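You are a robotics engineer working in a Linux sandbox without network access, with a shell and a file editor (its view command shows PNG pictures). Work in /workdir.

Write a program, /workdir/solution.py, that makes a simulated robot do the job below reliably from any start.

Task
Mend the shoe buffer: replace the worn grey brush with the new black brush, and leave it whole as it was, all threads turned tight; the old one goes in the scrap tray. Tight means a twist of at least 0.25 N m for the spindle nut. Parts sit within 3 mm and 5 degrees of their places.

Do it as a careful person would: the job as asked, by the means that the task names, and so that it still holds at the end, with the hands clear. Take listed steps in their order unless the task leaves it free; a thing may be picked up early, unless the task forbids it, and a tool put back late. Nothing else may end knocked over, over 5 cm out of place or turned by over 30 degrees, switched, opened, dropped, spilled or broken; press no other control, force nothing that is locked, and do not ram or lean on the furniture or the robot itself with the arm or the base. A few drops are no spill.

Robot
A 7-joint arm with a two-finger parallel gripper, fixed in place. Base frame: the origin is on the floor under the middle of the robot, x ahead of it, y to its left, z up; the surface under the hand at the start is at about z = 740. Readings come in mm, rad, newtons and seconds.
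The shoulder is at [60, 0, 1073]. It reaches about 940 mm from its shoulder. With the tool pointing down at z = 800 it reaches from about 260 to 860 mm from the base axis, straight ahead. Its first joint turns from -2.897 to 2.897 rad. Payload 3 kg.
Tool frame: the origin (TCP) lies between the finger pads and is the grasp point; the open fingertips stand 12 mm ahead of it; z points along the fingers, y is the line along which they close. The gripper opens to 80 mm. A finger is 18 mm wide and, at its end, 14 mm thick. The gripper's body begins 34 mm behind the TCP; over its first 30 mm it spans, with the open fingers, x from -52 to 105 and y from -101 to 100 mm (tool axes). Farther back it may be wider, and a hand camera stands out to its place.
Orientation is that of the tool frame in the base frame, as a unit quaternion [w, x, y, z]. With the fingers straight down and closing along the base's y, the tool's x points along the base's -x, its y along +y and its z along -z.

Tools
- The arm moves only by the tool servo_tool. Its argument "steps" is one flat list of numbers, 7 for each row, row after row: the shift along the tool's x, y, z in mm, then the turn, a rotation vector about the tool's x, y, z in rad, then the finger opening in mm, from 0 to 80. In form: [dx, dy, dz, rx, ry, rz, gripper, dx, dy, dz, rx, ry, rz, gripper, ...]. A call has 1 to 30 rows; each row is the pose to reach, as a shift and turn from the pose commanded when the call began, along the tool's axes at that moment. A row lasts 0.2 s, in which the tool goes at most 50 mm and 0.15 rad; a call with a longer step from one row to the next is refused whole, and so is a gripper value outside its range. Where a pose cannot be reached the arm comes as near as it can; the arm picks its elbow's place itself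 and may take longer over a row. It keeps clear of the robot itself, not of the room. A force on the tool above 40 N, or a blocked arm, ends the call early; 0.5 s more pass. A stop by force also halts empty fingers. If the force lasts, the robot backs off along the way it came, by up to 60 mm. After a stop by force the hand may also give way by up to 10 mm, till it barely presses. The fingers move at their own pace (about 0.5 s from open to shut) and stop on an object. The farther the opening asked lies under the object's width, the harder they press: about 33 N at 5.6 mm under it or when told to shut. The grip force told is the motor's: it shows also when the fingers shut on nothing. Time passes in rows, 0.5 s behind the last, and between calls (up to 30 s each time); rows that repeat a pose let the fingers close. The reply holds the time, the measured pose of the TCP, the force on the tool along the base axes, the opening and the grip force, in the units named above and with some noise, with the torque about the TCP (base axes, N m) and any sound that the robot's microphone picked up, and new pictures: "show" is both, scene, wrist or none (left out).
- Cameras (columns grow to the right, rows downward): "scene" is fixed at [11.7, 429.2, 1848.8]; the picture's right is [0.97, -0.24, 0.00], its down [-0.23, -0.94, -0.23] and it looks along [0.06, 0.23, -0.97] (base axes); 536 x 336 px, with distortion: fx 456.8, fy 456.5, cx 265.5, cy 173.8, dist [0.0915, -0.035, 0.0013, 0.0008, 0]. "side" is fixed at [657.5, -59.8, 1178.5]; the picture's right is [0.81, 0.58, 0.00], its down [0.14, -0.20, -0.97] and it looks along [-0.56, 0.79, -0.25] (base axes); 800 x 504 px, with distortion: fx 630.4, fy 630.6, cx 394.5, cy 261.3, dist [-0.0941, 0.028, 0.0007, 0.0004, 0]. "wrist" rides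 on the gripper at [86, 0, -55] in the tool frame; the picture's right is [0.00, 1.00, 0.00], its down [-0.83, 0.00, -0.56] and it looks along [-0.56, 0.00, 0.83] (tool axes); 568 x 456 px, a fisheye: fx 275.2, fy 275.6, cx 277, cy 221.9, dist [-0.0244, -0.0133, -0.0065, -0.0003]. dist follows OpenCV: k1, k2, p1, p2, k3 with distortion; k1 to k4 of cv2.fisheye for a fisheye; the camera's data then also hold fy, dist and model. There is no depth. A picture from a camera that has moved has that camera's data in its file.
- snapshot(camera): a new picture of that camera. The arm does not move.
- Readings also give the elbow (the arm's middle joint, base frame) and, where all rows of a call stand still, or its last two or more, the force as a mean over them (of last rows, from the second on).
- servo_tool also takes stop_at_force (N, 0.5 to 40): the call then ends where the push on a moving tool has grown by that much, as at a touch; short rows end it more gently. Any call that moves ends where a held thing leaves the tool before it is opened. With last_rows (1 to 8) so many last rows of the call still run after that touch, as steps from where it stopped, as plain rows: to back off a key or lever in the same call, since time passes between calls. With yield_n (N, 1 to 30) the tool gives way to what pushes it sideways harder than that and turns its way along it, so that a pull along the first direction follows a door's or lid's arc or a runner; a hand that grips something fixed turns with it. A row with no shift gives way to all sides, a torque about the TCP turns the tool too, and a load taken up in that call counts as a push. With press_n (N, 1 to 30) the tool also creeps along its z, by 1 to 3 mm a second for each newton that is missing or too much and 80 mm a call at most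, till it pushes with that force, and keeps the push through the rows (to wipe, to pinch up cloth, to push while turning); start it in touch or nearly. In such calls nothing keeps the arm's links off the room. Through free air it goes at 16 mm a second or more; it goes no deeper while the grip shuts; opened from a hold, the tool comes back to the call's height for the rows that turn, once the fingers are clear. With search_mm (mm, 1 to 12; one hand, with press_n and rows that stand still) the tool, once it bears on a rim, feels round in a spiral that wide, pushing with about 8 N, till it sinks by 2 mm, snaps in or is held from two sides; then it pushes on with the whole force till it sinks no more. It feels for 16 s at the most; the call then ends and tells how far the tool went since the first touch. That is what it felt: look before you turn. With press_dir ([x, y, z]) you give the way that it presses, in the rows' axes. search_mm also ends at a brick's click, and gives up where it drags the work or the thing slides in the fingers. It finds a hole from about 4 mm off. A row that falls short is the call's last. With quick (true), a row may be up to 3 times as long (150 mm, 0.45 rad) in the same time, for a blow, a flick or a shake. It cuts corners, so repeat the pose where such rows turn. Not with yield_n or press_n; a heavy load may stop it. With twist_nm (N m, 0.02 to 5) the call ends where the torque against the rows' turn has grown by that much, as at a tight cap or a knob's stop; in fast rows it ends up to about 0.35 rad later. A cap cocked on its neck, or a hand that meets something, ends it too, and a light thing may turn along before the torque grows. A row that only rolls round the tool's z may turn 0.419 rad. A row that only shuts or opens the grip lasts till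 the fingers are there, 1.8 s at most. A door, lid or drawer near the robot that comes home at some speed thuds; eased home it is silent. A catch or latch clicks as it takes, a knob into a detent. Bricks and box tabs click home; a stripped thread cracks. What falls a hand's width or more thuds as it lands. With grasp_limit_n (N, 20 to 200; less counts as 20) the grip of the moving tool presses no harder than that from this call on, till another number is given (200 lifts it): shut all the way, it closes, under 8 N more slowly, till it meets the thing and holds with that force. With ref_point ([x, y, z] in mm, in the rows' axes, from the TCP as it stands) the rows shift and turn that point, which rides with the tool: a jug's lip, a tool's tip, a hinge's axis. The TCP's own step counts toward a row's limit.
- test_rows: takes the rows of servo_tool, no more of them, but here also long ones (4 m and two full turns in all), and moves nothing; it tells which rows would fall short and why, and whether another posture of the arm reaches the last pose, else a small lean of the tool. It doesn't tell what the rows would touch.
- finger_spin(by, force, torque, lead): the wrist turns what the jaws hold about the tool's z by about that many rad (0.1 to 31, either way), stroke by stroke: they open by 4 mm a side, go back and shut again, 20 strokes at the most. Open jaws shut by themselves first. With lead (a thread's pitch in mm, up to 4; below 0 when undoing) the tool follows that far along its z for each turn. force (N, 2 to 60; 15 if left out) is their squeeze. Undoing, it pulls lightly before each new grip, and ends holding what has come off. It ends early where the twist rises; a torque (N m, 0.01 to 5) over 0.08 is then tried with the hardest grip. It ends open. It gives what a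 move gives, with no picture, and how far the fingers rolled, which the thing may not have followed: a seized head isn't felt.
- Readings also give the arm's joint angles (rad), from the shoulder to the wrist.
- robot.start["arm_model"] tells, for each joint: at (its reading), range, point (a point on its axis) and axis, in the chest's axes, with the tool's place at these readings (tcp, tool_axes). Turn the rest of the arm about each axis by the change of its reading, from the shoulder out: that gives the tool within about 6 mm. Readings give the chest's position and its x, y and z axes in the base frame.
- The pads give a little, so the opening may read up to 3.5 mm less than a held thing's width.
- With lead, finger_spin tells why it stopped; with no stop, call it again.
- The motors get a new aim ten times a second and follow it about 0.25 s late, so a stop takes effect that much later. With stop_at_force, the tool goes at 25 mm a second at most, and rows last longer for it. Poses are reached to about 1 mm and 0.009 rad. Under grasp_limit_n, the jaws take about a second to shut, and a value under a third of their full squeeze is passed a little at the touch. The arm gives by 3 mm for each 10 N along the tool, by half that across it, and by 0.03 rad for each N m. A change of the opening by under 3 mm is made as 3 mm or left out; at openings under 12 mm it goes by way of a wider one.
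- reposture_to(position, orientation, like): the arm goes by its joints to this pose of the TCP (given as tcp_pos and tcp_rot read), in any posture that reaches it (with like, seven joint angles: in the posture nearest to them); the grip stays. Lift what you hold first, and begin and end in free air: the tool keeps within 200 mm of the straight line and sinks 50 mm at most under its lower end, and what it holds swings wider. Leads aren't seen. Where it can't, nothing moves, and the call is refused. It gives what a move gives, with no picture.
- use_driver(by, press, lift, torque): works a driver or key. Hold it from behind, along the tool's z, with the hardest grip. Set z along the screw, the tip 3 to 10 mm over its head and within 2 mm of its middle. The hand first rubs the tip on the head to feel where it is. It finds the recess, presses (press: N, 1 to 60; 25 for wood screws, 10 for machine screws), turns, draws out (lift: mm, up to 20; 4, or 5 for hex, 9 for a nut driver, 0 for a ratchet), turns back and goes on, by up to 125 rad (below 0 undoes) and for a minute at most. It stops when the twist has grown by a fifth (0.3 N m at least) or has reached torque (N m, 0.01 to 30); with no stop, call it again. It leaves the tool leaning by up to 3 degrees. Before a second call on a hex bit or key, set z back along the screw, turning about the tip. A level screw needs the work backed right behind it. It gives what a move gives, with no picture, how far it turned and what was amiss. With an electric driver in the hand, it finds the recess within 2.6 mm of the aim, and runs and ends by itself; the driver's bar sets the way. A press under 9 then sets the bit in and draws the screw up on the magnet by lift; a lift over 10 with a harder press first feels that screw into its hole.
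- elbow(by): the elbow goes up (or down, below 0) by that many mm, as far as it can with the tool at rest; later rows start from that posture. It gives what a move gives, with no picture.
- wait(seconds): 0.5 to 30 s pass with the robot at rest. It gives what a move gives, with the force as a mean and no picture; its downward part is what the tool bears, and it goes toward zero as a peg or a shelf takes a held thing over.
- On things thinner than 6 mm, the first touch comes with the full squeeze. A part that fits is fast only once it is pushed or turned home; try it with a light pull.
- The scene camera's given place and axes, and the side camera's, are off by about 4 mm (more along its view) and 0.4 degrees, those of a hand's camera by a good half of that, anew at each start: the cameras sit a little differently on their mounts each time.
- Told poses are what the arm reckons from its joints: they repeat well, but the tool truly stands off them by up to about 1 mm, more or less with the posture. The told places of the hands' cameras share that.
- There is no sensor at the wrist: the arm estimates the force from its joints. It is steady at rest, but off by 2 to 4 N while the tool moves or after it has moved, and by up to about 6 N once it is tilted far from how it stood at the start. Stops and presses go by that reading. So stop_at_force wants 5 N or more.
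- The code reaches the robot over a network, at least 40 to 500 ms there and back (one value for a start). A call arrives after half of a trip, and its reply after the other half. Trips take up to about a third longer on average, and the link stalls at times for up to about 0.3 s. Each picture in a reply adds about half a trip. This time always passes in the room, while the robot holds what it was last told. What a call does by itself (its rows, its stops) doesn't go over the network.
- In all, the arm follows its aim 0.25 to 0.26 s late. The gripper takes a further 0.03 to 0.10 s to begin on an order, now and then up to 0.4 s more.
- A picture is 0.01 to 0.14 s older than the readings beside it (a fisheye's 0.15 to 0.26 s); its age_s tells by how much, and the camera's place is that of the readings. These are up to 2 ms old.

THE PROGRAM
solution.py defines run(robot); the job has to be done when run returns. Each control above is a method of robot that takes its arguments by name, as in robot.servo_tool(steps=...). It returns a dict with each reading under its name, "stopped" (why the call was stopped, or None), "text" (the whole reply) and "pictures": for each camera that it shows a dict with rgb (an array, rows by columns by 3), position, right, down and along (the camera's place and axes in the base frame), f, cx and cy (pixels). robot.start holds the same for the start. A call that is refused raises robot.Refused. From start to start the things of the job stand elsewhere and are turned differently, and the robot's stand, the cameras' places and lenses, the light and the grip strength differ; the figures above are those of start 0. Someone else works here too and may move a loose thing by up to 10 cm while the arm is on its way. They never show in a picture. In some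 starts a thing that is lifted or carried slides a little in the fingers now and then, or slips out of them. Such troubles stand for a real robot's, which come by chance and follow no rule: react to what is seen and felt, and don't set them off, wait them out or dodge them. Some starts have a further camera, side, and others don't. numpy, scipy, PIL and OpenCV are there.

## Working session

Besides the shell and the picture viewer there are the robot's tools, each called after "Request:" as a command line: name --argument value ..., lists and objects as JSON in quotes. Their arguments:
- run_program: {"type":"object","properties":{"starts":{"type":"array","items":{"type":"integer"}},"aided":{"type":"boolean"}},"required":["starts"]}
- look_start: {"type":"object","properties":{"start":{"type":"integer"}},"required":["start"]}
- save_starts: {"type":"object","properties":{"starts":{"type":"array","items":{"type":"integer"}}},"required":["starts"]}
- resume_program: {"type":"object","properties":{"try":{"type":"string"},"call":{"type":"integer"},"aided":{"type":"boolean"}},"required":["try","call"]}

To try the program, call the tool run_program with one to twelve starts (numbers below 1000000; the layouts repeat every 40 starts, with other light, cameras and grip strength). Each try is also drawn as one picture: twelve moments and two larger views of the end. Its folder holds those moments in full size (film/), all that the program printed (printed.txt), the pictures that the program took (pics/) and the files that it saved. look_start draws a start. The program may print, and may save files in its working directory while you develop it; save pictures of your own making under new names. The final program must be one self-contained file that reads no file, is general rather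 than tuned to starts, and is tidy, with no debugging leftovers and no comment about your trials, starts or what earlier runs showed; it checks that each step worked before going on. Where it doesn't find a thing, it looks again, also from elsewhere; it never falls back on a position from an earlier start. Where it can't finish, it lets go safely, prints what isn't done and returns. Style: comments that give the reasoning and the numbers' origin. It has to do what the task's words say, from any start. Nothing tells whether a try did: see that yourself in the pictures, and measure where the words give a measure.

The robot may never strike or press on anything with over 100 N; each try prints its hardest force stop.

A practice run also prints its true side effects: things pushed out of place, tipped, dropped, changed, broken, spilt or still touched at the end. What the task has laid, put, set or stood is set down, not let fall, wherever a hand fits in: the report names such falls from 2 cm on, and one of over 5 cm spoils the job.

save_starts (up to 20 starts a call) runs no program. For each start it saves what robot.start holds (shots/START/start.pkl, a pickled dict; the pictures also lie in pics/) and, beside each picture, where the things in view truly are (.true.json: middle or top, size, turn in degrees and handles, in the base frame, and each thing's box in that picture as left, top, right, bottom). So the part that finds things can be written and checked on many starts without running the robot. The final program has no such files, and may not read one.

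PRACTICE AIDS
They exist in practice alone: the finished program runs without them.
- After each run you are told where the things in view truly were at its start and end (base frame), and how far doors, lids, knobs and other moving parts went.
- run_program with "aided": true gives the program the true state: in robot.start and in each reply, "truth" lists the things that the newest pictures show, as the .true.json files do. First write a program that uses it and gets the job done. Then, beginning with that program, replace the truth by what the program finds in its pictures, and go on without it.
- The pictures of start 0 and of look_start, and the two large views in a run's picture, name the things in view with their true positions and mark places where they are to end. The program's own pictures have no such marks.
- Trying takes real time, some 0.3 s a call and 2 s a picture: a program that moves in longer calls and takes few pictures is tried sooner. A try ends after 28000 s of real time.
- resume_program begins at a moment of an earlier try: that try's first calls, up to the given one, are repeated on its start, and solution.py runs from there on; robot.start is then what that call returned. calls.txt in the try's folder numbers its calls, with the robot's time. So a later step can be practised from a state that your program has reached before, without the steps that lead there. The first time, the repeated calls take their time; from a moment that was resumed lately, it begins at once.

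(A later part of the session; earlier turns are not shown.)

```bash
cd /workdir; cat src/d_arm.py; cat dev/nutlib.py; cat dev/proof.py; cat dev/make.sh
```

```text
# ---------------------------------------------------------------- planning the arm's way

SHOULDER = np.array([60.0, 0.0])
ROBOT = (Thing('shoulder', (Solid((110,), 0, 400),), pose=standing(SHOULDER, TABLE)),
         Thing('camera mast', (Solid((35,), 0, 1100),), pose=standing((-160, 170), TABLE)))
OPEN = 70.0                 # the fingers then pass the widest grip with 12 mm to spare on each side
TRAVEL = TABLE + 205        # grasp point of an empty hand: its fingertips pass 15 mm over the nut
CARRY = TABLE + STUD_TOP + 20   # foot of a carried part
TILTS = (-0.35, 0, TILT / 2, TILT)  # at the table: beyond these the camera or the motor box comes too near it

# Balls (x, y, z, radius in the tool frame) that cover the hand. The fingers feel their way and need no margin.
FINGERS = grid((-6, 6), (-OPEN / 2 - 7, OPEN / 2 + 7), (9, -8), [1])
BODY = np.r_[grid([0], (-OPEN / 2 - 14, OPEN / 2 + 14), [-22], [13]),       # the fingers' roots
             grid((-11, 11), span(91, 26), (-44, -85), [11]),               # their housing
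             grid([-42], (-15, 15), (-54, -66), [11]),                      # the motor box
             [[90, 0, -65, 24], [55, 0, -80, 12], [0, -55, -120, 33]],      # the camera, its arm, the plug
             grid([0], [0], (-130, -170, -207), [52])]                      # the wrist


def bearing(xy):
    """The direction from the shoulder to a place."""
    return np.arctan2(xy[1] - SHOULDER[1], xy[0] - SHOULDER[0])


def hand_pose(xy, z, azimuth, tilt=0.0):
    """The hand with its camera toward azimuth and its fingers leaning that way by tilt."""
    return standing(xy, z, azimuth) @ frame(turn=(0, -tilt, 0)) @ frame(turn=(np.pi, 0, 0))


def home_pose(direction, z=TABLE + 360):
    """The upright hand at an easy reach in that direction, and about the joint angles that go with it."""
    direction = float(np.clip(direction, -1.8, 1.8))        # farther round, the arm comes near the mast
    return hand_pose(SHOULDER + 480 * heading(direction), z, direction + np.pi), [direction, -0.2, 0, 2.2, 0, 1.1, 0]


def azimuth_of(hand):
    return np.arctan2(hand[..., 0, 1], -hand[..., 1, 1])


def tilt_of(hand):
    return np.arctan2(hand[2, 0], -hand[2, 2])


def grip_pose(part, azimuth, tilt):
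    """The hand about the part, with the pads' lowest corner 2 mm over its ledge or over what it lies on."""
    middle = part.middle(part.pose)
    hand = hand_pose(middle, middle[2], azimuth, tilt) @ frame((0, 0, -3.5))
    normal, level = UP, part.lowest(part.pose)
    if part.ledge:
        normal, level = part.pose[:3, 2], part.pose[:3, 2] @ part.pose[:3, 3] + part.ledge
    corners = apply(hand, grid((-9, 9), [0], [12]))     # the pads reach 12 mm ahead and 9 mm to each side
    return frame(normal * max(level + 2 - (corners @ normal).min(), 0)) @ hand


def righting_tilt(axis):
    """The hand's tilt at which a held part stands upright; axis is the part's, in the tool frame."""
    return np.arctan2(axis[0], -axis[2])


def resting_pose(part, grip):
    """The held part on a floor at the origin, as upright as it gets before the hand's body meets that floor."""
    for tilt in np.linspace(righting_tilt(grip[:3, 2]), 0, 90):
        hand = hand_pose((0, 0), 0, 0, tilt)
        pose = hand @ grip
        if (apply(hand, BODY[:, :3])[:, 2] - BODY[:, 3]).min() > part.lowest(pose) + 5:
            break
    return frame(-np.r_[pose[:2, 3], part.lowest(pose)]) @ pose


def blend(start, end, share, long_way=False):
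    """The hand part of the way from start to end: it turns about the vertical and leans evenly."""
    turn = wrap(azimuth_of(end) - azimuth_of(start))
    if long_way:
        turn = turn - np.copysign(2 * np.pi, turn)
    turn = turn[..., None] * UP
    lean = turn_of(frame(turn=-turn) @ end @ inv(start))
    pose = frame(turn=share * turn) @ frame(turn=share * lean) @ start
    pose[..., :3, 3] = (1 - share) * start[..., :3, 3] + share * end[..., :3, 3]
    return pose


def ways(start, goal, height):
    """Two routes that go up to the height, across and down to the goal, turning one way or the other."""
    up, over = (at_height(pose, max(pose[2, 3], height)) for pose in (start, goal))
    return [[up, blend(up, over, 0.5, long_way), over, goal] for long_way in (False, True)]


def steps_between(start, end, shift, turn):
    """Poses from start to end that are no farther apart than shift and turn."""
    count = np.maximum(norm(end[..., :3, 3] - start[..., :3, 3], axis=-1) / shift,
                       norm(turn_of(inv(start) @ end), axis=-1) / turn * 1.1)
    count = max(1, int(np.ceil(count.max())))
    return [blend(start, end, (k + 1) / count) for k in range(count)]


class Arm:
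    """Foresees the postures in which the arm follows a path. The robot takes the least joint motion."""

    def __init__(self, start):
        model, chest = start['arm_model'], np.array(start['chest position'])
        self.rest = np.array(model['at'])
        self.low, self.high = np.array(model['range'], float).T
        self.low[3] = 0.5       # the elbow's offset makes the arm longest here; straighter it gains nothing
        self.points = model['point'] + chest
        self.axes = model['axis'] / norm(model['axis'], axis=1, keepdims=True)
        self.tool = frame(model['tcp'] + chest)
        self.tool[:3, :3] = np.transpose(model['tool_axes'])

    def links(self, joints):
        """For a stack of postures: the tool's pose, and a point on and the direction of each joint's axis."""
        pose = np.tile(np.eye(4), (len(joints), 1, 1))
        points, axes = [], []
        for point, axis, turn in zip(self.points, self.axes, (joints - self.rest).T):
            points.append(apply(pose, point[None])[:, 0])
            axes.append(pose[:, :3, :3] @ axis)
            pose = pose @ frame(point, np.outer(turn, axis)) @ frame(-point)
        return pose @ self.tool, np.stack(points, 1), np.stack(axes, 1)

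    def reach(self, joints, goal):
        """Postures near those given that put the tool at the goals, and whether they do."""
        for _ in range(4):
            tool, points, axes = self.links(joints)
            # 300 mm count as 1 rad.
            miss = np.c_[(goal - tool)[:, :3, 3] / 300, turn_of(goal @ inv(tool))]
            effect = np.dstack([np.cross(axes, tool[:, None, :3, 3] - points) / 300, axes])
            step = effect @ np.linalg.solve(effect.swapaxes(1, 2) @ effect + 1e-3 * np.eye(6), miss[..., None])
            joints = np.clip(joints + np.clip(step[..., 0], -0.4, 0.4), self.low, self.high)
        return joints, norm(miss, axis=1) < 0.01

    def slack(self, joints):
        """How far postures are from a limit. Near zero the sixth joint lines up its neighbours, which then spin."""
        return np.c_[joints - self.low, self.high - joints, 0.15 + np.abs(joints[:, 5])].min(1)

    def balls(self, joints):
        """Middles and radii of balls that cover the forearm from the elbow to the wrist."""
        _, points, axes = self.links(joints)
        elbow, wrist = points[:, 3], points[:, 5]
        middles = [elbow + share * (wrist - elbow) for share in (0, 0.25, 0.5, 0.75, 1)]
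        middles += [wrist + side * 80 * axes[:, 5] for side in (-1, 1)]
        return np.stack(middles, 1), np.array([90, 90, 80, 80, 60, 50, 50])

    def costs(self, joints, routes, hand, obstacles):
        """What each route (a list of tool poses, all as long) costs; infinite where it cannot be gone.

        hand: its balls. Right over the spindle the grips are clear of the stack by their design, but by
        less than the balls can show.
        """
        routes = np.array(routes)
        alive = np.arange(len(routes))
        joints = np.tile(joints, (len(routes), 1))
        motion, slack, room = np.zeros(len(routes)), np.ones(len(routes)), np.full(len(routes), 30.0)
        for leg in range(routes.shape[1] - 1):
            for tool in steps_between(routes[:, leg], routes[:, leg + 1], 60, 0.3):
                tool, before = tool[alive], joints[alive]
                after, reached = self.reach(before, tool)
                joints[alive] = after
                motion[alive] += norm(after - before, axis=1)
                # A route may begin at a joint's limit, as long as it leads away from it.
                free = np.where(self.slack(after) < self.slack(before) - 0.005, self.slack(after), 1)
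                slack[alive] = np.minimum(slack[alive], free)
                middles, radii = self.balls(after)
                gap = (middles[..., 2] - radii).min(1) - TABLE
                middles = np.concatenate([middles, apply(tool, hand[:, :3])], 1)
                radii = np.r_[radii, hand[:, 3]]
                for thing in obstacles:
                    beside = norm(tool[:, :2, 3] - thing.xy, axis=1) > 8
                    gap = np.minimum(gap, np.where(beside, (thing.distance(middles) - radii).min(1), np.inf))
                room[alive] = np.minimum(room[alive], gap)
                alive = alive[reached & (free > 0.05) & (gap > 4)]
                if not len(alive):
                    return np.full(len(routes), np.inf)
        slack = np.minimum(slack, self.slack(joints))
        cost = np.full(len(routes), np.inf)
        cost[alive] = (0.1 * motion + 6 * np.maximum(0.5 - slack, 0) + 3 * (1 - room / 30) ** 2)[alive]
        return cost


# ---------------------------------------------------------------- moving the hand

class Hand:
    """The robot's controls, in poses of the base frame."""

    def __init__(self, robot):
        self.robot = robot
        self.mount = np.eye(4)      # the wrist camera's true pose in its told frame
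        self.opening = OPEN
        self.held = None            # the part in the fingers
        self.note(robot.start)

    def call(self, control, **arguments):
        """Works one of the robot's controls and returns why it was stopped."""
        try:
            return self.note(getattr(self.robot, control)(**arguments))
        except self.robot.Refused as refusal:
            raise Setback(f'{control} was refused: {refusal}') from refusal

    def note(self, reply):
        """Takes over a reply's readings and returns why the call was stopped."""
        w, x, y, z = reply['tcp_rot']
        self.pose = frame(reply['tcp_pos'], Rotation.from_quat([x, y, z, w]).as_rotvec())
        self.joints = np.array(reply['joint angles'])
        self.width = reply['gripper_width']
        self.reply = reply
        if self.held and self.width < GRIPS[0]:
            part, self.held = self.held, None
            part.pose, part.place = standing(self.pose[:2, 3], TABLE), 'lost'
            raise Setback(f'the {part.name} has left the fingers')
        return reply['stopped']

    def rows(self, poses):
        steps = inv(self.pose) @ np.array(poses)
        return np.c_[steps[:, :3, 3], turn_of(steps), np.full(len(steps), self.opening)].ravel().tolist()

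    def follow(self, poses, **options):
        """Runs through poses that are a row apart. Returns why it was stopped, or None."""
        while poses:
            # The rows of a call give their turn from its start, which must stay under half a turn.
            turned = norm(turn_of(inv(self.pose) @ np.array(poses[:29])), axis=1) > 2.8
            count = turned.argmax() if turned.any() else len(turned)
            rows, poses = self.rows(poses[:count] + [poses[count - 1]]), poses[count:]
            stopped = self.call('servo_tool', steps=rows, **options)
            if 'out of reach' in self.reply['text']:
                raise Setback('the arm fell short of a pose')
            if stopped:
                return stopped
        return None

    def travel(self, *poses, step=35):
        """Goes through free air by way of these poses."""
        rows, last = [], self.pose
        for pose in poses:
            if np.abs(pose - last).max() > 1e-3:
                rows += steps_between(last, pose, step, 0.13)
            last = pose
        stopped = self.follow(rows)
        if stopped:
            raise Setback(stopped)

    def settle(self, pose, within):
        """A move ends up to 1 mm off its aim, by chance; it is repeated till it ends within that many mm."""
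        for _ in range(5):
            miss = inv(pose) @ self.pose
            if norm((self.pose - pose)[:3, 3] * (1, 1, 0.5)) < within and norm(turn_of(miss)) < 0.015 * within:
                break
            self.travel(pose, step=15)

    def feel(self, pose, step, force):
        """Goes to the pose by step a row, unless it meets that force first. Returns whether it did."""
        return bool(self.follow(steps_between(self.pose, pose, step, 0.03), stop_at_force=force))

    def twist(self, by, torque):
        """Rolls about the fingers' axis, unless it meets that torque first. Returns whether it did.

        At 0.025 rad a row, the hand goes only 2 degrees on in the quarter second that a stop takes.
        """
        rolls = frame(turn=np.outer(np.linspace(0, by, round(by / 0.025) + 1)[1:], UP))
        return 'torque grew' in (self.follow(list(self.pose @ rolls), twist_nm=torque) or '')

    def stand(self, rows=1, **options):
        self.call('servo_tool', steps=self.rows([self.pose] * rows), **options)

    def press_down(self, force, **options):
        self.stand(3, press_n=force, press_dir=(-self.pose[2, :3]).tolist(), **options)

    def open(self):
        self.held, self.opening = None, OPEN
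        self.stand(3)

    def shut(self, squeeze):
        self.opening = 0.0
        self.stand(4, grasp_limit_n=squeeze)

    def spin(self, **arguments):
        stopped = self.call('finger_spin', **arguments)
        self.opening = min(self.width, OPEN)
        return stopped or ''

    def look(self):
        """A wrist picture, taken after a row at rest since the picture is a quarter second old."""
        self.stand(show='wrist')
        return Picture(self.reply['pictures']['wrist'], self.mount, self.pose, self.width)

    def look_from_above(self):
        return Picture(self.robot.snapshot(camera='scene')['pictures']['scene'])

    def reposture(self, pose, like):
        x, y, z, w = Rotation.from_matrix(pose[:3, :3]).as_quat().tolist()
        self.call('reposture_to', position=pose[:3, 3].tolist(), orientation=[w, x, y, z], like=like)


import numpy as np
L = [0.1, 0.15, 0.2, 0.25, 0.3, 0.4, 0.5, 0.6, 0.7, 0.85, 1.0, 1.3]
class N:
    def __init__(s, robot): s.robot = robot; s.y = None; s.rel = 0; s.r = robot.start
    def T(s, name='spindle nut'): return next(t for t in s.r['truth'] if t['name'] == name)
    def do(s, steps, **k):
        s.r = s.robot.servo_tool(steps=steps, **k)
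        if 'show' in k:
            y = s.T()['yaw']
            if s.y is None: s.y = s.T('clamp plate')['yaw'] if s.zero is None else s.zero
            s.rel += (y - s.y + 180) % 360 - 180; s.y = y
        return s.r
    zero = None
    def hold(s, g, n=2, **k): return s.do([0, 0, 0, 0, 0, 0, g] * n, **k)
    def roll(s, by, g, n, **k): return s.do([v for i in [*range(1, n + 1), n] for v in (0, 0, 0, 0, 0, by * i / n, g)], **k)
    def az(s):
        w, x, y, z = s.r['tcp_rot']; return 2 * np.arctan2(y, x)
    def back(s, a0):
        s.hold(70, 4); d = (s.az() - a0 + np.pi) % (2 * np.pi) - np.pi; s.roll(d, 70, max(2, int(abs(d) / 0.3) + 1))
    def reach(s):
        c = s.T()['centre']
        s.r = s.robot.reposture_to(position=[c[0], c[1], 1000], orientation=[0, 0, 1, 0]); s.hold(70, show='wrist')
        dz = s.r['tcp_pos'][2] - 910.5
        s.do([v for k in range(1, 21) for v in (0, 0, dz * k / 20, 0, 0, 0, 70)], stop_at_force=10); s.hold(70, show='wrist')
    def ladder(s, sign, first=0):
        out = f'[{s.rel:.0f}]'
        for limit in L[first:]:
            s.roll(sign * 0.25, 0, 10, twist_nm=limit, show='wrist'); out += f" {limit}{'S' if s.r['stopped'] else 'p'}({s.rel:.0f})"
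            if not s.r['stopped']: break
        return out

# ======== dev: proof load
def proof(robot):
    def yaw(r): return next((t['yaw'] for t in r.get('truth', []) if t['name'] == 'spindle nut'), None)
    def hold(g, n=2, **k): return robot.servo_tool(steps=[0, 0, 0, 0, 0, 0, g] * n, **k)
    def roll(by, g, n, **k): return robot.servo_tool(steps=[v for i in range(1, n + 1) for v in (0, 0, 0, 0, 0, by * i / n, g)], **k)
    r = hold(70, show='wrist'); y0 = yaw(r); dz = r['tcp_pos'][2] - 910
    robot.servo_tool(steps=[v for k in range(1, 21) for v in (0, 0, dz * k / 20, 0, 0, 0, 70)], stop_at_force=10)
    r = hold(0, 6, grasp_limit_n=200); out = [f"grip {r['gripper_force']} N, width {r['gripper_width']}"]
    for limit in (0.25, 0.3, 0.35, 0.4):
        s = roll(0.3, 0, 12, twist_nm=limit)['stopped']; y = yaw(hold(0, 1, show='wrist'))
        out.append(f"{limit}: {'stop' if s else 'PASSED'}, nut {None if None in (y, y0) else (y0 - y + 180) % 360 - 180} deg")
    print('proof:', '; '.join(out)); hold(70, 5)
    robot.servo_tool(steps=[v for k in range(1, 11) for v in (0, 0, -dz * k / 10, 0, 0, 0, 70)])
#!/bin/bash
cd /workdir
python - "$@" <<'P'
import glob,sys
s='\n\n'.join(open(f).read().rstrip('\n')+'\n' for f in sorted(glob.glob('src/[a-e]_*.py')))
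if 'final' not in sys.argv: s+=''.join(open(f'dev/{a}.py').read() for a in sys.argv[1:])+open('dev/wrap.py').read()
open('solution.py','w').write(s); compile(s,'solution.py','exec')
P
```

```bash
cd /workdir; sed -n 1,110p src/c_things.py; ls runs | tail -40; ls dev
```

```text
# ---------------------------------------------------------------- the things
# Sizes were measured in wrist pictures. A rim's size is that of the edge that shows, which lies
# a few tenths inside the part's rounded rim.

SQUARE_HOLE = (6.2, 6.2)    # on a square spindle of 12 mm: room for about 2 degrees either way
SQUARE_TOP = 153.0          # over the table: where the square ends and the threaded stud begins
STUD_TOP = 172.0
TRAY_FLOOR = 4.0
PITCH = 1.25                # the stud is M8
TILT = np.pi / 4
GRIPS = (22, 50)            # the grips are 31 to 45 wide and the disc's gives by 6; the bare spindle has 17 at most

BASE = (Solid((69.6, 54.7), 0, 5, 't'), Solid((47,), 5, 50), Solid((11,), 50, STUD_TOP))
WHOLE_BUFFER = Thing(
    'buffer',
    BASE[:2] + (Solid((50,), 62, 86), Solid((43.9,), 116.2, 133.4, 'tb'), Solid((18,), 134, 146),
                Solid((22.7,), 146, 156), Solid((18.3,), 156, 173.7, 't')),
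    (('yellow', 6, 16, 170), ('cream', 29, 41, 132), ('red', 48, 62, 5)), hole=(4.35,))


def make_brush(name, colour):
    """The bristles are ragged, so only the wooden hub and its flange serve as edges."""
    return Thing(name, (Solid((50,), 0, 22), Solid((27.9,), 22, 23.8, 't'), Solid((17.8,), 24, 37.7, 't')),
                 (('orange', 10, 25, 29), (colour, 34, 45, 22)), SQUARE_HOLE,
                 seat=62, ledge=24, tilt=TILT)


def make_stack():
    """The parts above the brush, from the top down.

    An upright hand meets the stud with its body before it reaches the spacer or the brush, so these
    two need a leaning hand. Slanting pads that squeeze hard could flick the light spacer sideways, so it
    gets the gentlest grip that the robot has.
    """
    return (Thing('spindle nut', (Solid((12,), 0, 4.2, 'b'), Solid((18.3,), 4.2, 17.7, 'tb')),
                  (('yellow', 6, 16, 11),), (4.35,), seat=156),
            Thing('clamp plate', (Solid((22.9,), 0.3, 9.5, 'tb'),), (('steel', 10, 20, 10),), SQUARE_HOLE,
                  seat=146, two_faced=True),
            Thing('polishing disc', (Solid((43.9,), 0.2, 17.4, 'tb'), Solid((17.8,), 18, 29.5, 'tb')),
                  (('brown', 0, 16, 26), ('cream', 27, 41, 16)), SQUARE_HOLE, seat=116, ledge=18, soft=35),
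            Thing('spindle spacer', (Solid((15.8,), 0.2, 15.6, 'tb'),), (('blue', 8, 15, 11),), SQUARE_HOLE,
                  seat=100, tilt=TILT, squeeze=20, two_faced=True))


def make_tray():
    return Thing('scrap tray', (Solid((67.5, 65), 0, 24, wall=3),), (('green', 55, 70, 18),), (65, 62.5))


# ---------------------------------------------------------------- finding them

def sightings(picture, thing, centre, half, floor=TABLE, ground='table'):
    """The three places within half of centre that best have the thing's colours: (score 0 to 1, xy).

    ground is the colour that must lie around it; that tells the parts from their pictures on the leaflet.
    """
    step = 3.0
    rings = thing.rings + (((ground, thing.radius + 8, thing.radius + 18, 0),) if ground else ())
    kernel = span(step * np.ceil(max(ring[2] for ring in rings) / step), step)
    radius = np.hypot(kernel[:, None], kernel)
    offsets = span(half + kernel[-1], step)
    cells = centre + grid(offsets, offsets).reshape(len(offsets), -1, 2)
    score = 1.0
    for colour, inner, outer, height in rings:
        ring = ((radius >= inner) & (radius <= outer)).astype(np.float32)
        pixels = picture.project(np.dstack([cells, np.full(cells.shape[:2], floor + height)]))
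        alike, seen = (cv2.filter2D(sample(layer, pixels), -1, ring / ring.sum())
                       for layer in (picture.likeness(colour), picture.usable))
        score = score * np.maximum(alike, 0) / np.maximum(seen, 0.6)
    score = score ** (1 / len(rings)) * (np.abs(cells - centre).max(-1) <= half)
    found = []
    for _ in range(3):
        peak = np.unravel_index(score.argmax(), score.shape)
        found.append((score[peak], cells[peak]))
        score[norm(cells - cells[peak], axis=-1) < 40] = 0
    return found


def coverage(picture, colour, pose, ring):
    """How much of a ring of a thing in that pose has the colour, from 0 to 1."""
    _, inner, outer, height = ring
    points = apply(pose, loop(((inner + outer) / 2,), height)[0])
    return sample(picture.likeness(colour), picture.project(points)).mean()


def shifted(pose, half, step):
    return frame(grid(span(half, step), span(half, step), [0])) @ pose


def locate(picture, thing, centre, half, floor=TABLE, ground='table'):
    """The pose of a thing that stands on the floor given, within half of centre, or None."""
    for score, xy in sightings(picture, thing, centre, half, floor, ground):
        if score < 0.45:
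            break
        # Colours place it to about 10 mm; the outline does the rest.
        pose = standing(xy, floor)
        for reach, step in ((0, 1), (12, 1.5), (3, 0.75)):
            pose = best_yaw([picture], thing, best_pose([picture], thing, shifted(pose, reach, step)), np.pi)
        pose, share = fit([picture], thing, pose, (2, 2, 0.5, 0.003, 0.003, 0.1))
        # Glare or shade can hide a third of the outline. Right where the thing is expected, less is proof enough.
        if share > (0.5 if norm(pose[:2, 3] - centre) < 6 else 0.7):
            return pose
    return None


def locate_on_spindle(picture, thing, spindle, height=None):
    """The pose of a part that is on the spindle, or None.

    Unless its height over the table is given, all from its seat up are tried. That needs the slanting
    view of an upright hand; a leaning hand looks straight down and can't tell heights apart.
    """
037_start2035
038_start2029
039_start2035
040_start2002
040_start2021
040_start2024
040_start2026
040_start2028
040_start2029
040_start2030
040_start2035
041_start2021
042_start2021
043_start3000
043_start3003
043_start3006
043_start3009
043_start3012
043_start3015
043_start3018
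043_start3021
043_start3024
043_start3027
043_start3031
043_start3036
044_start3000
045_start3003
046_start3006
047_start3009
048_start3012
049_start3015
050_start3018
051_start3021
052_start3024
053_start3027
054_start3031
055_start3036
056_start3006
057_start3012
058_start3006
_resume.py
astray.py
astray_data.py
base.py
cam.py
data.py
drops.py
e1.py
e2.py
e3.py
e4.py
e5.py
e6.py
e7.py
e8.py
e9.py
flip.py
flip2.py
fuzz.py
grips.py
held.py
ik.py
lib0.py
look1.py
m.py
make.sh
mkresume.py
mont.py
nutlib.py
parks.py
parks2.py
probe.py
proof.py
rings.py
short.py
slips.py
squash.py
sub.py
t1.py
t2.py
t3.py
t4.py
t5.py
t6.py
t7.py
t8.py
thenproof.py
tight_check.py
tight_check2.py
tight_check3.py
tight_check4.py
tight_check5.py
tight_check6.py
tray.py
why.py
wrap.py
x1.py
yaws.py
```

View /workdir/start0/pics/000_side.png

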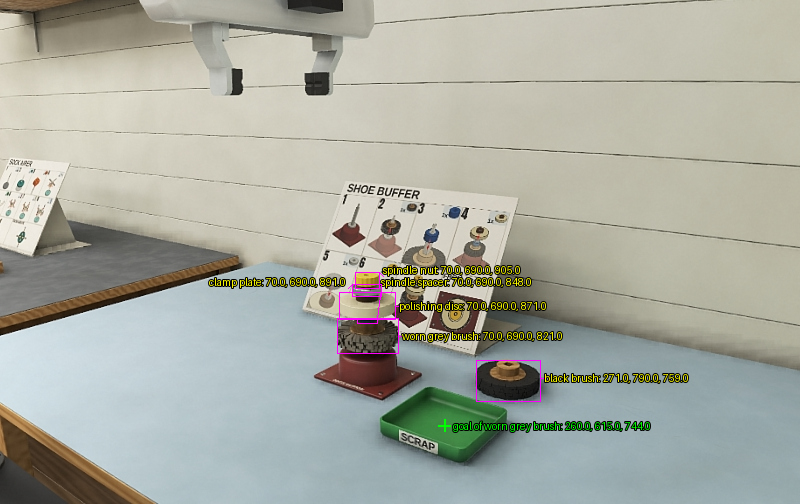

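```bash
cd /workdir; cat runs/058_start3006/printed.txt | cut -c1-260 | head -80; cat runs/056_start3006/printed.txt | cut -c1-260 | head -40; cat runs/057_start3012/printed.txt | cut -c1-260 | head -40; cat dev/wrap.py; cat dev/mkresume.py
```

```text
{'name': 'spindle nut', 'centre': [640.0, 230.0, 905.0], 'size': [38.0, 38.0, 18.0], 'yaw': -90.0, 'tilt': 0, 'foot_top_z': [896.0, 914.0]}
undo
   [0] 0.1S(13) 0.15p(27)
   [27] 0.1S(35) 0.15p(49)
   [49] 0.1p(63)
   [62] 0.1S(66) 0.15p(80)
   [80] 0.1S(83) 0.15p(97)
   [97] 0.1p(111)
redo
   [111] 0.1S(106) 0.15p(91)
   [92] 0.1S(90) 0.15p(76)
   [76] 0.1S(70) 0.15S(57) 0.2p(43)
   [43] 0.1p(29)
   [29] 0.1S(27) 0.15S(20) 0.2p(6)
   [6] 0.1S(6) 0.15S(5) 0.2S(4) 0.25S(3) 0.3S(-4) 0.4S(-8) 0.5p(-23)
   [-23] 0.1S(-22) 0.15S(-22) 0.2S(-21) 0.25S(-22) 0.3S(-23) 0.4S(-27) 0.5p(-41)
   [-41] 0.1S(-46) 0.15p(-60)
   [-60] 0.1S(-60) 0.15S(-60) 0.2S(-60) 0.25S(-60) 0.3S(-60) 0.4S(-60) 0.5S(-60) 0.6S(-60) 0.7p(-74)
   [-74] 0.1S(-74) 0.15S(-74) 0.2S(-74) 0.25S(-74) 0.3S(-74) 0.4S(-74) 0.5S(-74) 0.6S(-74) 0.7S(-74) 0.85S(-74) 1.0p(-74)
   [-74] 0.1S(-74) 0.15S(-74) 0.2S(-74) 0.25S(-74) 0.3S(-74) 0.4S(-74) 0.5S(-74) 0.6S(-74) 0.7S(-74) 0.85p(-75)
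   [-75] 0.1S(-75) 0.15S(-75) 0.2S(-75) 0.25S(-75) 0.3S(-75) 0.4S(-75) 0.5S(-75) 0.6S(-75) 0.7S(-75) 0.85S(-75) 1.0p(-90)
   [-90] 0.1S(-90) 0.15S(-90) 0.2S(-90) 0.25S(-90) 0.3S(-90) 0.4S(-89) 0.5S(-89) 0.6S(-89) 0.7S(-89) 0.85S(-90) 1.0p(-90)
   [-90] 0.1S(-90) 0.15S(-90) 0.2S(-90) 0.25S(-90) 0.3S(-90) 0.4S(-89) 0.5S(-89) 0.6S(-89) 0.7S(-89) 0.85S(-90) 1.0p(-90)
   [-90] 0.1S(-90) 0.15S(-90) 0.2S(-90) 0.25S(-90) 0.3S(-89) 0.4S(-89) 0.5S(-89) 0.6S(-89) 0.7S(-89) 0.85p(-90)
undo
   [-90] 0.1S(-90) 0.15S(-90) 0.2S(-90) 0.25S(-89) 0.3S(-89) 0.4S(-89) 0.5S(-89) 0.6S(-89) 0.7S(-89) 0.85p(-88)
   [-88] 0.1S(-88) 0.15S(-88) 0.2S(-88) 0.25S(-88) 0.3S(-87) 0.4S(-87) 0.5p(-87)
   [-87] 0.1S(-87) 0.15S(-87) 0.2S(-87) 0.25S(-87) 0.3S(-87) 0.4p(-87)
   [-87] 0.1S(-86) 0.15S(-86) 0.2S(-86) 0.25S(-86) 0.3S(-86) 0.4S(-86) 0.5p(-86)
   [-86] 0.1S(-86) 0.15S(-85) 0.2S(-85) 0.25S(-85) 0.3S(-85) 0.4S(-84) 0.5S(-84) 0.6p(-83)
   [-83] 0.1S(-83) 0.15S(-82) 0.2S(-82) 0.25S(-82) 0.3S(-82) 0.4S(-81) 0.5S(-80) 0.6p(-79)
   [-79] 0.1S(-79) 0.15S(-79) 0.2S(-79) 0.25S(-79) 0.3S(-78) 0.4S(-78) 0.5S(-78) 0.6S(-78) 0.7S(-78) 0.85S(-78) 1.0p(-77)
   [-77] 0.1S(-76) 0.15S(-76) 0.2S(-76) 0.25S(-76) 0.3S(-73) 0.4p(-59)
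   [-59] 0.1S(-51) 0.15S(-51) 0.2S(-51) 0.25S(-51) 0.3S(-52) 0.4S(-51) 0.5S(-51) 0.6S(-50) 0.7S(-50) 0.85p(-36)
   [-36] 0.1S(-33) 0.15S(-29) 0.2S(-21) 0.25p(-7)
   [-7] 0.1S(-3) 0.15p(11)
   [11] 0.1p(26)
redo
   [26] 0.1S(22) 0.15p(8)
   [8] 0.1S(8) 0.15S(3) 0.2S(3) 0.25p(-8)
   [-8] 0.1p(-22)
   [-22] 0.1S(-23) 0.15S(-25) 0.2S(-27) 0.25S(-31) 0.3S(-34) 0.4S(-34) 0.5p(-48)
   [-48] 0.1S(-48) 0.15S(-48) 0.2p(-62)
   [-62] 0.1S(-62) 0.15S(-62) 0.2S(-62) 0.25S(-62) 0.3S(-62) 0.4S(-62) 0.5p(-63)
   [-63] 0.1S(-63) 0.15S(-64) 0.2S(-64) 0.25S(-65) 0.3S(-70) 0.4p(-84)
   [-84] 0.1S(-84) 0.15S(-84) 0.2S(-84) 0.25S(-84) 0.3S(-84) 0.4S(-84) 0.5S(-84) 0.6S(-84) 0.7S(-84) 0.85p(-84)
   [-85] 0.1S(-85) 0.15S(-84) 0.2S(-84) 0.25S(-84) 0.3S(-84) 0.4S(-84) 0.5S(-84) 0.6S(-84) 0.7S(-84) 0.85p(-84)
   [-84] 0.1S(-84) 0.15S(-84) 0.2S(-84) 0.25S(-84) 0.3S(-84) 0.4S(-84) 0.5S(-84) 0.6S(-84) 0.7S(-84) 0.85S(-84) 1.0p(-84)
undo
   [-84] 0.1S(-84) 0.15S(-84) 0.2S(-84) 0.25S(-84) 0.3S(-84) 0.4p(-83)
   [-83] 0.1S(-83) 0.15S(-83) 0.2S(-83) 0.25S(-83) 0.3S(-83) 0.4S(-83) 0.5S(-83) 0.6p(-82)
   [-82] 0.1S(-82) 0.15S(-82) 0.2S(-82) 0.25S(-82) 0.3S(-82) 0.4S(-82) 0.5S(-82) 0.6S(-81) 0.7p(-81)
   [-81] 0.1S(-80) 0.15S(-80) 0.2S(-79) 0.25S(-79) 0.3S(-79) 0.4S(-79) 0.5S(-79) 0.6S(-79) 0.7p(-78)
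   [-78] 0.1S(-78) 0.15S(-78) 0.2S(-78) 0.25S(-78) 0.3S(-78) 0.4S(-78) 0.5S(-78) 0.6S(-77) 0.7S(-77) 0.85p(-77)
   [-76] 0.1S(-76) 0.15S(-76) 0.2S(-76) 0.25S(-76) 0.3S(-76) 0.4S(-76) 0.5S(-76) 0.6S(-76) 0.7p(-75)
   [-75] 0.1S(-75) 0.15S(-75) 0.2S(-75) 0.25S(-75) 0.3S(-75) 0.4S(-75) 0.5S(-75) 0.6S(-75) 0.7p(-74)
   [-74] 0.1S(-73) 0.15S(-73) 0.2S(-73) 0.25S(-73) 0.3S(-73) 0.4S(-73) 0.5S(-73) 0.6p(-73)
   [-73] 0.1S(-73) 0.15S(-73) 0.2S(-73) 0.25S(-73) 0.3S(-72) 0.4S(-72) 0.5S(-72) 0.6S(-72) 0.7p(-72)
   [-72] 0.1S(-72) 0.15S(-72) 0.2S(-72) 0.25S(-72) 0.3S(-72) 0.4S(-72) 0.5S(-72) 0.6p(-71)
   [-71] 0.1S(-71) 0.15S(-71) 0.2S(-71) 0.25S(-71) 0.3S(-71) 0.4S(-71) 0.5S(-71) 0.6p(-71)
   [-71] 0.1S(-71) 0.15S(-71) 0.2S(-70) 0.25S(-70) 0.3p(-70)
redo
   [-70] 0.1p(-68)
   [-68] 0.1S(-68) 0.15S(-68) 0.2p(-68)
   [-68] 0.1S(-68) 0.15p(-68)
start S [638.8, 231.2, 911.2] az 135.1 lean 0.1 F [-3.4, -2.1, 8.0] M [0.1, -0.02, -0.18] w 36.3 plate [640.0, 230.0, 891.0] y-90 t0 e nut [640.0, 230.0, 905.0] y-58 t0
look - [638.8, 231.2, 911.2] az 135.3 lean 0.1 F [-6.7, -3.0, 15.5] M [0.02, 0.18, -0.1] w 36.3 plate [640.0, 230.0, 891.0] y-90 t0 e nut [640.0, 230.0, 905.0] y-58 t0
0.5 S [638.8, 231.2, 911.2] az 135.2 lean 0.0 F [-0.2, -0.7, -0.2] M [0.38, -0.43, 0.07] w 36.3 plate [640.0, 230.0, 891.0] y-90 t0 e nut [640.0, 230.0, 905.0] y-58 t0
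0.5 S [638.7, 231.2, 911.2] az 135.1 lean 0.0 F [-4.7, -1.7, 7.9] M [0.04, -0.05, -0.06] w 36.3 plate [640.0, 230.0, 891.0] y-90 t0 e nut [640.0, 230.0, 905.0] y-58 t0
0.5 S [638.7, 231.3, 911.2] az 135.0 lean 0.0 F [-0.3, -0.1, 0.0] M [0.28, -0.3, 0.09] w 36.3 plate [640.0, 230.0, 891.0] y-90 t0 e nut [640.0, 230.0, 905.0] y-58 t0
0.6 S [638.7, 231.3, 911.2] az 135.0 lean 0.1 F [-4.2, -0.4, 8.7] M [-0.28, 0.27, -0.04] w 36.3 plate [640.0, 230.0, 891.0] y-90 t0 e nut [640.0, 230.0, 905.0] y-58 t0
0.7 S [638.7, 231.3, 911.2] az 134.8 lean 0.1 F [-3.6, -0.7, 8.8] M [-0.17, 0.31, -0.06] w 36.3 plate [640.0, 230.0, 891.0] y-90 t0 e nut [640.0, 230.0, 905.0] y-58 t0
0.85 - [638.6, 232.0, 911.2] az 127.2 lean 0.1 F [0.7, 2.1, -1.6] M [0.06, -0.17, 0.58] w 37.0 plate [640.0, 230.0, 891.0] y-90 t0 e nut [640.0, 230.0, 905.0] y-59 t0
1.0 - [639.1, 231.7, 911.3] az 118.2 lean 0.1 F [3.4, 2.7, -1.2] M [0.01, 0.21, 0.5] w 37.2 plate [640.0, 230.0, 891.0] y-90 t0 e nut [640.0, 230.0, 905.0] y-59 t0
0.25 - [639.2, 231.8, 911.2] az 109.0 lean 0.1 F [2.8, 0.7, -2.3] M [0.19, -0.07, 0.09] w 36.3 plate [640.0, 230.0, 891.0] y-90 t0 e nut [640.0, 230.0, 905.0] y-59 t0
0.25 S [639.4, 231.7, 911.2] az 107.1 lean 0.3 F [5.6, 2.4, -6.3] M [0.05, 0.3, 0.1] w 36.3 plate [640.0, 230.0, 891.0] y-90 t0 e nut [640.0, 230.0, 905.0] y-59 t0
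open - [639.3, 231.7, 911.2] az 107.1 lean 0.1 F [-0.7, -0.7, -1.7] M [0.1, 0.0, 0.15] w 70.4 plate [640.0, 230.0, 891.0] y-90 t0 e nut [640.0, 230.0, 905.0] y-59 t0
shut - [639.4, 231.7, 911.2] az 107.1 lean 0.1 F [-4.4, -1.7, 4.3] M [0.05, -0.33, -0.04] w 36.3 plate [640.0, 230.0, 891.0] y-90 t0 e nut [640.0, 230.0, 905.0] y-59 t0
0.25 S [639.3, 231.9, 911.2] az 106.3 lean 0.0 F [6.4, 1.3, -6.2] M [0.14, 0.28, 0.08] w 36.3 plate [640.0, 230.0, 891.0] y-90 t0 e nut [640.0, 230.0, 905.0] y-59 t0
0.35 S [639.3, 232.0, 911.2] az 105.7 lean 0.0 F [-3.8, -0.8, 7.2] M [-0.09, 0.2, -0.22] w 36.3 plate [640.0, 230.0, 891.0] y-90 t0 e nut [640.0, 230.0, 905.0] y-59 t0
0.5 S [639.3, 232.1, 911.2] az 105.5 lean 0.0 F [6.1, 0.8, -6.6] M [0.31, 0.24, 0.14] w 36.3 plate [640.0, 230.0, 891.0] y-90 t0 e nut [640.0, 230.0, 905.0] y-59 t0
open - [639.3, 232.1, 911.2] az 105.6 lean 0.2 F [-0.4, -1.1, -0.8] M [0.17, -0.03, -0.03] w 70.2 plate [640.0, 230.0, 891.0] y-90 t0 e nut [640.0, 230.0, 905.0] y-59 t0
shut - [639.3, 232.1, 911.2] az 105.6 lean 0.1 F [1.3, -1.5, -0.1] M [0.14, 0.43, 0.08] w 36.3 plate [640.0, 230.0, 891.0] y-90 t0 e nut [640.0, 230.0, 905.0] y-59 t0
0.25 S [639.3, 232.2, 911.2] az 105.3 lean 0.1 F [1.7, -1.6, -0.3] M [0.33, 0.23, -0.02] w 36.3 plate [640.0, 230.0, 891.0] y-90 t0 e nut [640.0, 230.0, 905.0] y-59 t0
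0.35 S [639.3, 232.3, 911.2] az 105.0 lean 0.1 F [1.5, -0.8, 0.1] M [0.26, 0.43, -0.11] w 36.3 plate [640.0, 230.0, 891.0] y-90 t0 e nut [640.0, 230.0, 905.0] y-59 t0
0.5 S [639.1, 232.3, 911.1] az 104.5 lean 0.2 F [2.0, -0.3, 0.4] M [0.1, 0.38, -0.05] w 36.3 plate [640.0, 230.0, 891.0] y-90 t0 e nut [640.0, 230.0, 905.0] y-59 t0
start S [638.6, 380.2, 911.3] az 170.2 lean 0.3 F [-0.2, -1.1, 6.9] M [-0.49, 0.16, -0.11] w 36.3 plate [640.0, 380.0, 891.0] y-90 t0 e nut [640.0, 380.0, 905.0] y-53 t0
look - [638.6, 380.2, 911.3] az 170.4 lean 0.3 F [1.2, -1.6, 2.5] M [0.44, -0.06, 0.04] w 36.3 plate [640.0, 380.0, 891.0] y-90 t0 e nut [640.0, 380.0, 905.0] y-53 t0
0.5 S [638.6, 380.2, 911.3] az 169.9 lean 0.3 F [-2.1, -2.4, 9.8] M [-0.28, 0.15, -0.15] w 36.3 plate [640.0, 380.0, 891.0] y-90 t0 e nut [640.0, 380.0, 905.0] y-54 t0
0.5 S [638.6, 380.2, 911.3] az 169.8 lean 0.4 F [5.0, 2.5, 1.7] M [-0.54, 0.38, 0.07] w 36.3 plate [640.0, 380.0, 891.0] y-90 t0 e nut [640.0, 380.0, 905.0] y-54 t0
0.5 S [638.6, 380.2, 911.2] az 169.7 lean 0.4 F [1.3, -0.7, 2.1] M [0.37, -0.15, -0.04] w 36.3 plate [640.0, 380.0, 891.0] y-90 t0 e nut [640.0, 380.0, 905.0] y-54 t0
0.6 - [638.7, 380.4, 911.0] az 161.2 lean 0.4 F [-0.6, -1.3, 2.8] M [-0.12, 0.07, 0.19] w 36.3 plate [640.0, 380.0, 891.0] y-90 t0 e nut [640.0, 380.0, 905.0] y-62 t0
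0.7 - [638.8, 380.6, 911.0] az 152.6 lean 0.3 F [4.2, 2.3, 1.4] M [-0.21, 0.2, 0.16] w 36.3 plate [640.0, 380.0, 891.0] y-90 t0 e nut [640.0, 380.0, 905.0] y-71 t0
0.85 - [639.0, 380.9, 910.9] az 144.1 lean 0.4 F [-0.3, 1.0, 3.7] M [-0.1, 0.17, 0.19] w 36.3 plate [640.0, 380.0, 891.0] y-90 t0 e nut [640.0, 380.0, 905.0] y-79 t0
1.0 - [639.1, 381.1, 910.8] az 135.5 lean 0.5 F [-1.9, 2.7, 2.1] M [0.07, -0.3, 0.2] w 36.3 plate [640.0, 380.0, 891.0] y-90 t0 e nut [640.0, 380.0, 905.0] y-88 t0
0.25 S [639.2, 381.2, 910.8] az 130.8 lean 0.5 F [2.8, 1.3, 1.7] M [0.22, -0.08, -0.02] w 36.3 plate [640.0, 380.0, 891.0] y-90 t0 e nut [640.0, 380.0, 905.0] y-93 t0
0.25 - [639.4, 381.3, 910.8] az 122.4 lean 0.4 F [-1.6, -2.1, 3.3] M [0.22, -0.31, 0.05] w 36.3 plate [640.0, 380.0, 890.0] y-90 t0 e nut [640.0, 380.0, 904.0] y-101 t0
open - [639.4, 381.3, 910.8] az 122.4 lean 0.4 F [1.3, -1.4, 1.3] M [0.16, -0.04, 0.07] w 70.3 plate [640.0, 380.0, 891.0] y-90 t0 e nut [640.0, 380.0, 905.0] y-101 t0
shut - [639.4, 381.3, 910.8] az 122.5 lean 0.4 F [3.4, 0.9, 1.7] M [-0.08, 0.37, 0.15] w 36.3 plate [640.0, 380.0, 891.0] y-90 t0 e nut [640.0, 380.0, 905.0] y-101 t0
0.25 S [639.4, 381.3, 910.8] az 122.4 lean 0.5 F [3.1, 0.7, 0.9] M [0.09, 0.32, 0.04] w 36.3 plate [640.0, 380.0, 891.0] y-90 t0 e nut [640.0, 380.0, 905.0] y-101 t0
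0.35 S [639.4, 381.4, 910.8] az 122.1 lean 0.5 F [4.2, 2.0, -0.6] M [0.24, 0.14, 0.08] w 36.3 plate [640.0, 380.0, 891.0] y-90 t0 e nut [640.0, 380.0, 905.0] y-101 t0
0.5 S [639.2, 381.4, 910.8] az 121.9 lean 0.5 F [0.2, -0.7, 0.5] M [0.36, -0.41, 0.04] w 36.3 plate [640.0, 380.0, 891.0] y-90 t0 e nut [640.0, 380.0, 905.0] y-101 t0
open - [639.2, 381.3, 910.8] az 122.0 lean 0.5 F [0.7, 0.1, 0.6] M [0.06, 0.04, 0.09] w 70.3 plate [640.0, 380.0, 891.0] y-90 t0 e nut [640.0, 380.0, 905.0] y-101 t0
shut - [639.2, 381.3, 910.9] az 122.1 lean 0.6 F [2.5, 0.9, 0.9] M [-0.13, 0.44, 0.32] w 36.3 plate [640.0, 380.0, 891.0] y-90 t0 e nut [640.0, 380.0, 905.0] y-101 t0
0.25 S [639.2, 381.4, 910.9] az 121.9 lean 0.6 F [2.0, 1.2, 0.3] M [-0.02, 0.34, 0.21] w 36.3 plate [640.0, 380.0, 891.0] y-90 t0 e nut [640.0, 380.0, 905.0] y-101 t0
0.35 S [639.2, 381.5, 910.8] az 121.8 lean 0.6 F [2.4, 0.5, 0.4] M [0.04, 0.3, 0.25] w 36.3 plate [640.0, 380.0, 891.0] y-90 t0 e nut [640.0, 380.0, 905.0] y-101 t0
0.5 S [639.1, 381.5, 910.8] az 121.7 lean 0.7 F [1.4, 0.8, 0.8] M [-0.06, 0.34, 0.35] w 36.3 plate [640.0, 380.0, 891.0] y-90 t0 e nut [640.0, 380.0, 905.0] y-101 t0

# ======== development tracing
import sys, pickle, time, traceback
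np.set_printoptions(precision=1, suppress=True, linewidth=200)
_run = run
def run(robot):
    out = open('trace.txt', 'w'); log = []; state = dict(n=0, truth={}, job=None); t00 = time.process_time()
    def say(*a): print(*a, file=out); out.flush()
    def callers():
        f = sys._getframe(2); names = []
        while f:
            if f.f_code.co_name not in ('call', 'run', 'work', 'step', 'follow', 'stand', 'wrapped', '<module>', '<genexpr>') and f.f_globals is globals(): names.append(f.f_code.co_name)
            f = f.f_back
        return '.'.join(names[::-1])
    def strip(r):
        r = dict(r); r['pictures'] = {k: {a: b for a, b in p.items() if a != 'rgb'} for k, p in r.get('pictures', {}).items()}; return r
    class Proxy:
        start = robot.start; Refused = robot.Refused
        def __getattr__(s, name):
            def call(**kw):
                r = getattr(robot, name)(**kw); state['n'] += 1; who = callers()
                job = state['job']
                log.append((state['n'], who, strip(r), job and dict(mount=job.hand.mount, grip=job.grip, held=job.hand.held and job.hand.held.name, base=job.base.pose, poses={t.name: (t.pose, t.place) for t in (*job.parts, job.tray)})))
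                for t in r.get('truth', []): state['truth'][t['name']] = (state['n'], t)
                if 'tcp_pos' in r:
                    w, x, y, z = r['tcp_rot']; P = frame(r['tcp_pos'], Rotation.from_quat([x, y, z, w]).as_rotvec())
                    extra = r['text'].split('chest axes')[1].split('\n', 1)[1:]
                    extra = ' '.join(l for l in ''.join(extra).split('\n') if l and not l.startswith('mean force') and 'picture' not in l)
                    say(f"{state['n']:3d} {r['clock']:5.1f} {who}", P[:3, 3], 'az %.0f t %.1f' % (np.degrees(azimuth_of(P)), np.degrees(tilt_of(P))), 'F', np.array(r['contact_force']), 'w', r['gripper_width'], '|', (r['stopped'] or '')[:60], extra[:200])
                return r
            return call
    def err(thing, pose):
        n, t = state['truth'].get(thing.name, state['truth'].get('scrap') if 'tray' in thing.name else None) or (None, None)
        if n != state['n'] or 'centre' not in t: return ''
        return f"err {apply(pose, np.array([[0, 0, thing.height / 2]]))[0] - t['centre']} yaw {wrap(np.degrees(yaw_of(pose)) - t['yaw'], 90):.1f} true tilt {t['tilt']}"
    def trace(name):
        f = globals()[name]
        def wrapped(picture, thing, *a, **k):
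            pose = f(picture, thing, *a, **k)
            if pose is None: say('      ', name, thing.name, None)
            else: say('      ', name, thing.name, pose[:3, 3], 'lean %.1f' % np.degrees(lean_of(pose)), 'share %.2f' % fit([picture], thing, pose, [.1, .1, .1, .001, .001, .001])[1], *(['in tool', (inv(picture.tool) @ pose)[:3, 3]] if 'held' in name else []), err(thing, pose))
            return pose
        globals()[name] = wrapped
    for name in ('locate', 'locate_on_spindle', 'locate_held'): trace(name)
    cal = globals()['calibrate']
    def wrapped(*a):
        b, m, s = cal(*a); say('       calibrate', b[:3, 3], 'yaw %.1f' % np.degrees(yaw_of(b)), m[:3, 3], 'share %.2f' % s, err(make_stack()[0], b @ frame((0, 0, 156)))); return b, m, s
    globals()['calibrate'] = wrapped
    costs = Arm.costs
    def wrapped(*a):
        t = time.process_time(); c = costs(*a); say('       plan', len(c), 'feasible', np.isfinite(c).sum(), 'best %.2f' % c.min(), '%.1fs' % (time.process_time() - t)); return c
    Arm.costs = wrapped
    init = Job.__init__
    def wrapped(self, r): init(self, r); state['job'] = self
    Job.__init__ = wrapped
    sinit = Setback.__init__
    Setback.__init__ = lambda self, *a: (say('  SETBACK', *a), Exception.__init__(self, *a))[1]
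    try:
        _run(Proxy())
    except Exception:
        say(traceback.format_exc()); print(traceback.format_exc()[-600:])
    finally:
        say('cpu %.0f s' % (time.process_time() - t00))
        pickle.dump(dict(start=strip(robot.start), log=log), open('log.pkl', 'wb'))
# usage: mkresume.py RUN CALL [experiment]  -> solution.py that goes on from that call
import sys,base64,os; sys.path.insert(0,'/workdir/dev')
from base import *
R=Run(sys.argv[1]); n=int(sys.argv[2])
if os.path.exists(R.dir+'/state.pkl'): st=pickle.load(open(R.dir+'/state.pkl','rb'))
else:
    job=rebuild(R,n); st=dict(start={k:R.start[k] for k in ('arm_model','chest position')},leaflet=job.fixtures[-1].pose,spots=job.spots)
st['j']=R.log[n+1][2] if n+1 in R.log else R.log[n][2]
code=f'''
# ======== dev: resume
import base64, pickle
_st = pickle.loads(base64.b64decode({base64.b64encode(pickle.dumps(st))!r}))
pickle.dump(_st, open('state.pkl', 'wb'))
def restore(robot):
    class R:
        start = {{**robot.start, **_st['start']}}; Refused = robot.Refused
        def __getattr__(s, name): return getattr(robot, name)
    job = Job(R()); j = _st['j']
    job.hand.mount, job.base.pose, job.grip, job.spots = j['mount'], j['base'], j['grip'], _st['spots']
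    job.fixtures = [*ROBOT, Thing('leaflet', (Solid((215, 159), -150, 8),), pose=_st['leaflet'])]
    for t in (*job.parts, job.tray):
        t.pose, t.place = j['poses'][t.name]
        if t.name == j['held']: job.hand.held = t; job.hand.opening = 0.0
    return job
def experiment(job): pass
def run(robot):
    job = restore(robot)
    try:
        experiment(job)
        job.work(None); print('Done')
    except Stuck as reason: print('Stopped', reason)
    job.withdraw()
'''
if len(sys.argv)>3: code+=open(f'/workdir/dev/{sys.argv[3]}.py').read()
open('/workdir/dev/_resume.py','w').write(code); os.system('/workdir/dev/make.sh _resume')
```

```bash
cd /workdir; tail -25 runs/043_start3006/calls.txt | cut -c1-220; tail -22 runs/043_start3012/calls.txt | cut -c1-220; ls runs/043_start3006 runs/040_start2021
```

```text
206 845.8 s servo_tool
207 847.4 s servo_tool
208 850.4 s servo_tool
209 851.3 s servo_tool
210 852.7 s servo_tool
211 853.6 s servo_tool
212 858.0 s servo_tool
213 897.4 s finger_spin
214 899.0 s servo_tool
215 900.5 s servo_tool
216 901.5 s servo_tool
217 903.5 s servo_tool
218 904.5 s servo_tool
219 905.9 s servo_tool
220 906.8 s servo_tool
221 911.0 s servo_tool
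222 913.1 s servo_tool
223 918.1 s servo_tool
224 919.3 s servo_tool
225 920.5 s servo_tool
226 921.8 s servo_tool
227 923.3 s servo_tool
228 924.9 s servo_tool
229 925.8 s servo_tool
230 927.6 s servo_tool
238 836.0 s servo_tool
239 837.2 s servo_tool
240 838.1 s servo_tool
241 842.1 s servo_tool
242 876.3 s finger_spin
243 877.7 s servo_tool
244 879.1 s servo_tool
245 880.0 s servo_tool
246 881.8 s servo_tool
247 882.6 s servo_tool
248 883.8 s servo_tool
249 884.7 s servo_tool
250 888.6 s servo_tool
251 890.2 s servo_tool
252 891.4 s servo_tool
253 892.6 s servo_tool
254 893.7 s servo_tool
255 894.8 s servo_tool
256 896.6 s servo_tool
257 898.0 s servo_tool
258 898.9 s servo_tool
259 900.5 s servo_tool
runs/040_start2021:
calls.txt
film
film.png
log.pkl
pics
printed.txt
solution.py
trace.txt

runs/043_start3006:
calls.txt
film
film.png
pics
printed.txt
solution.py
```

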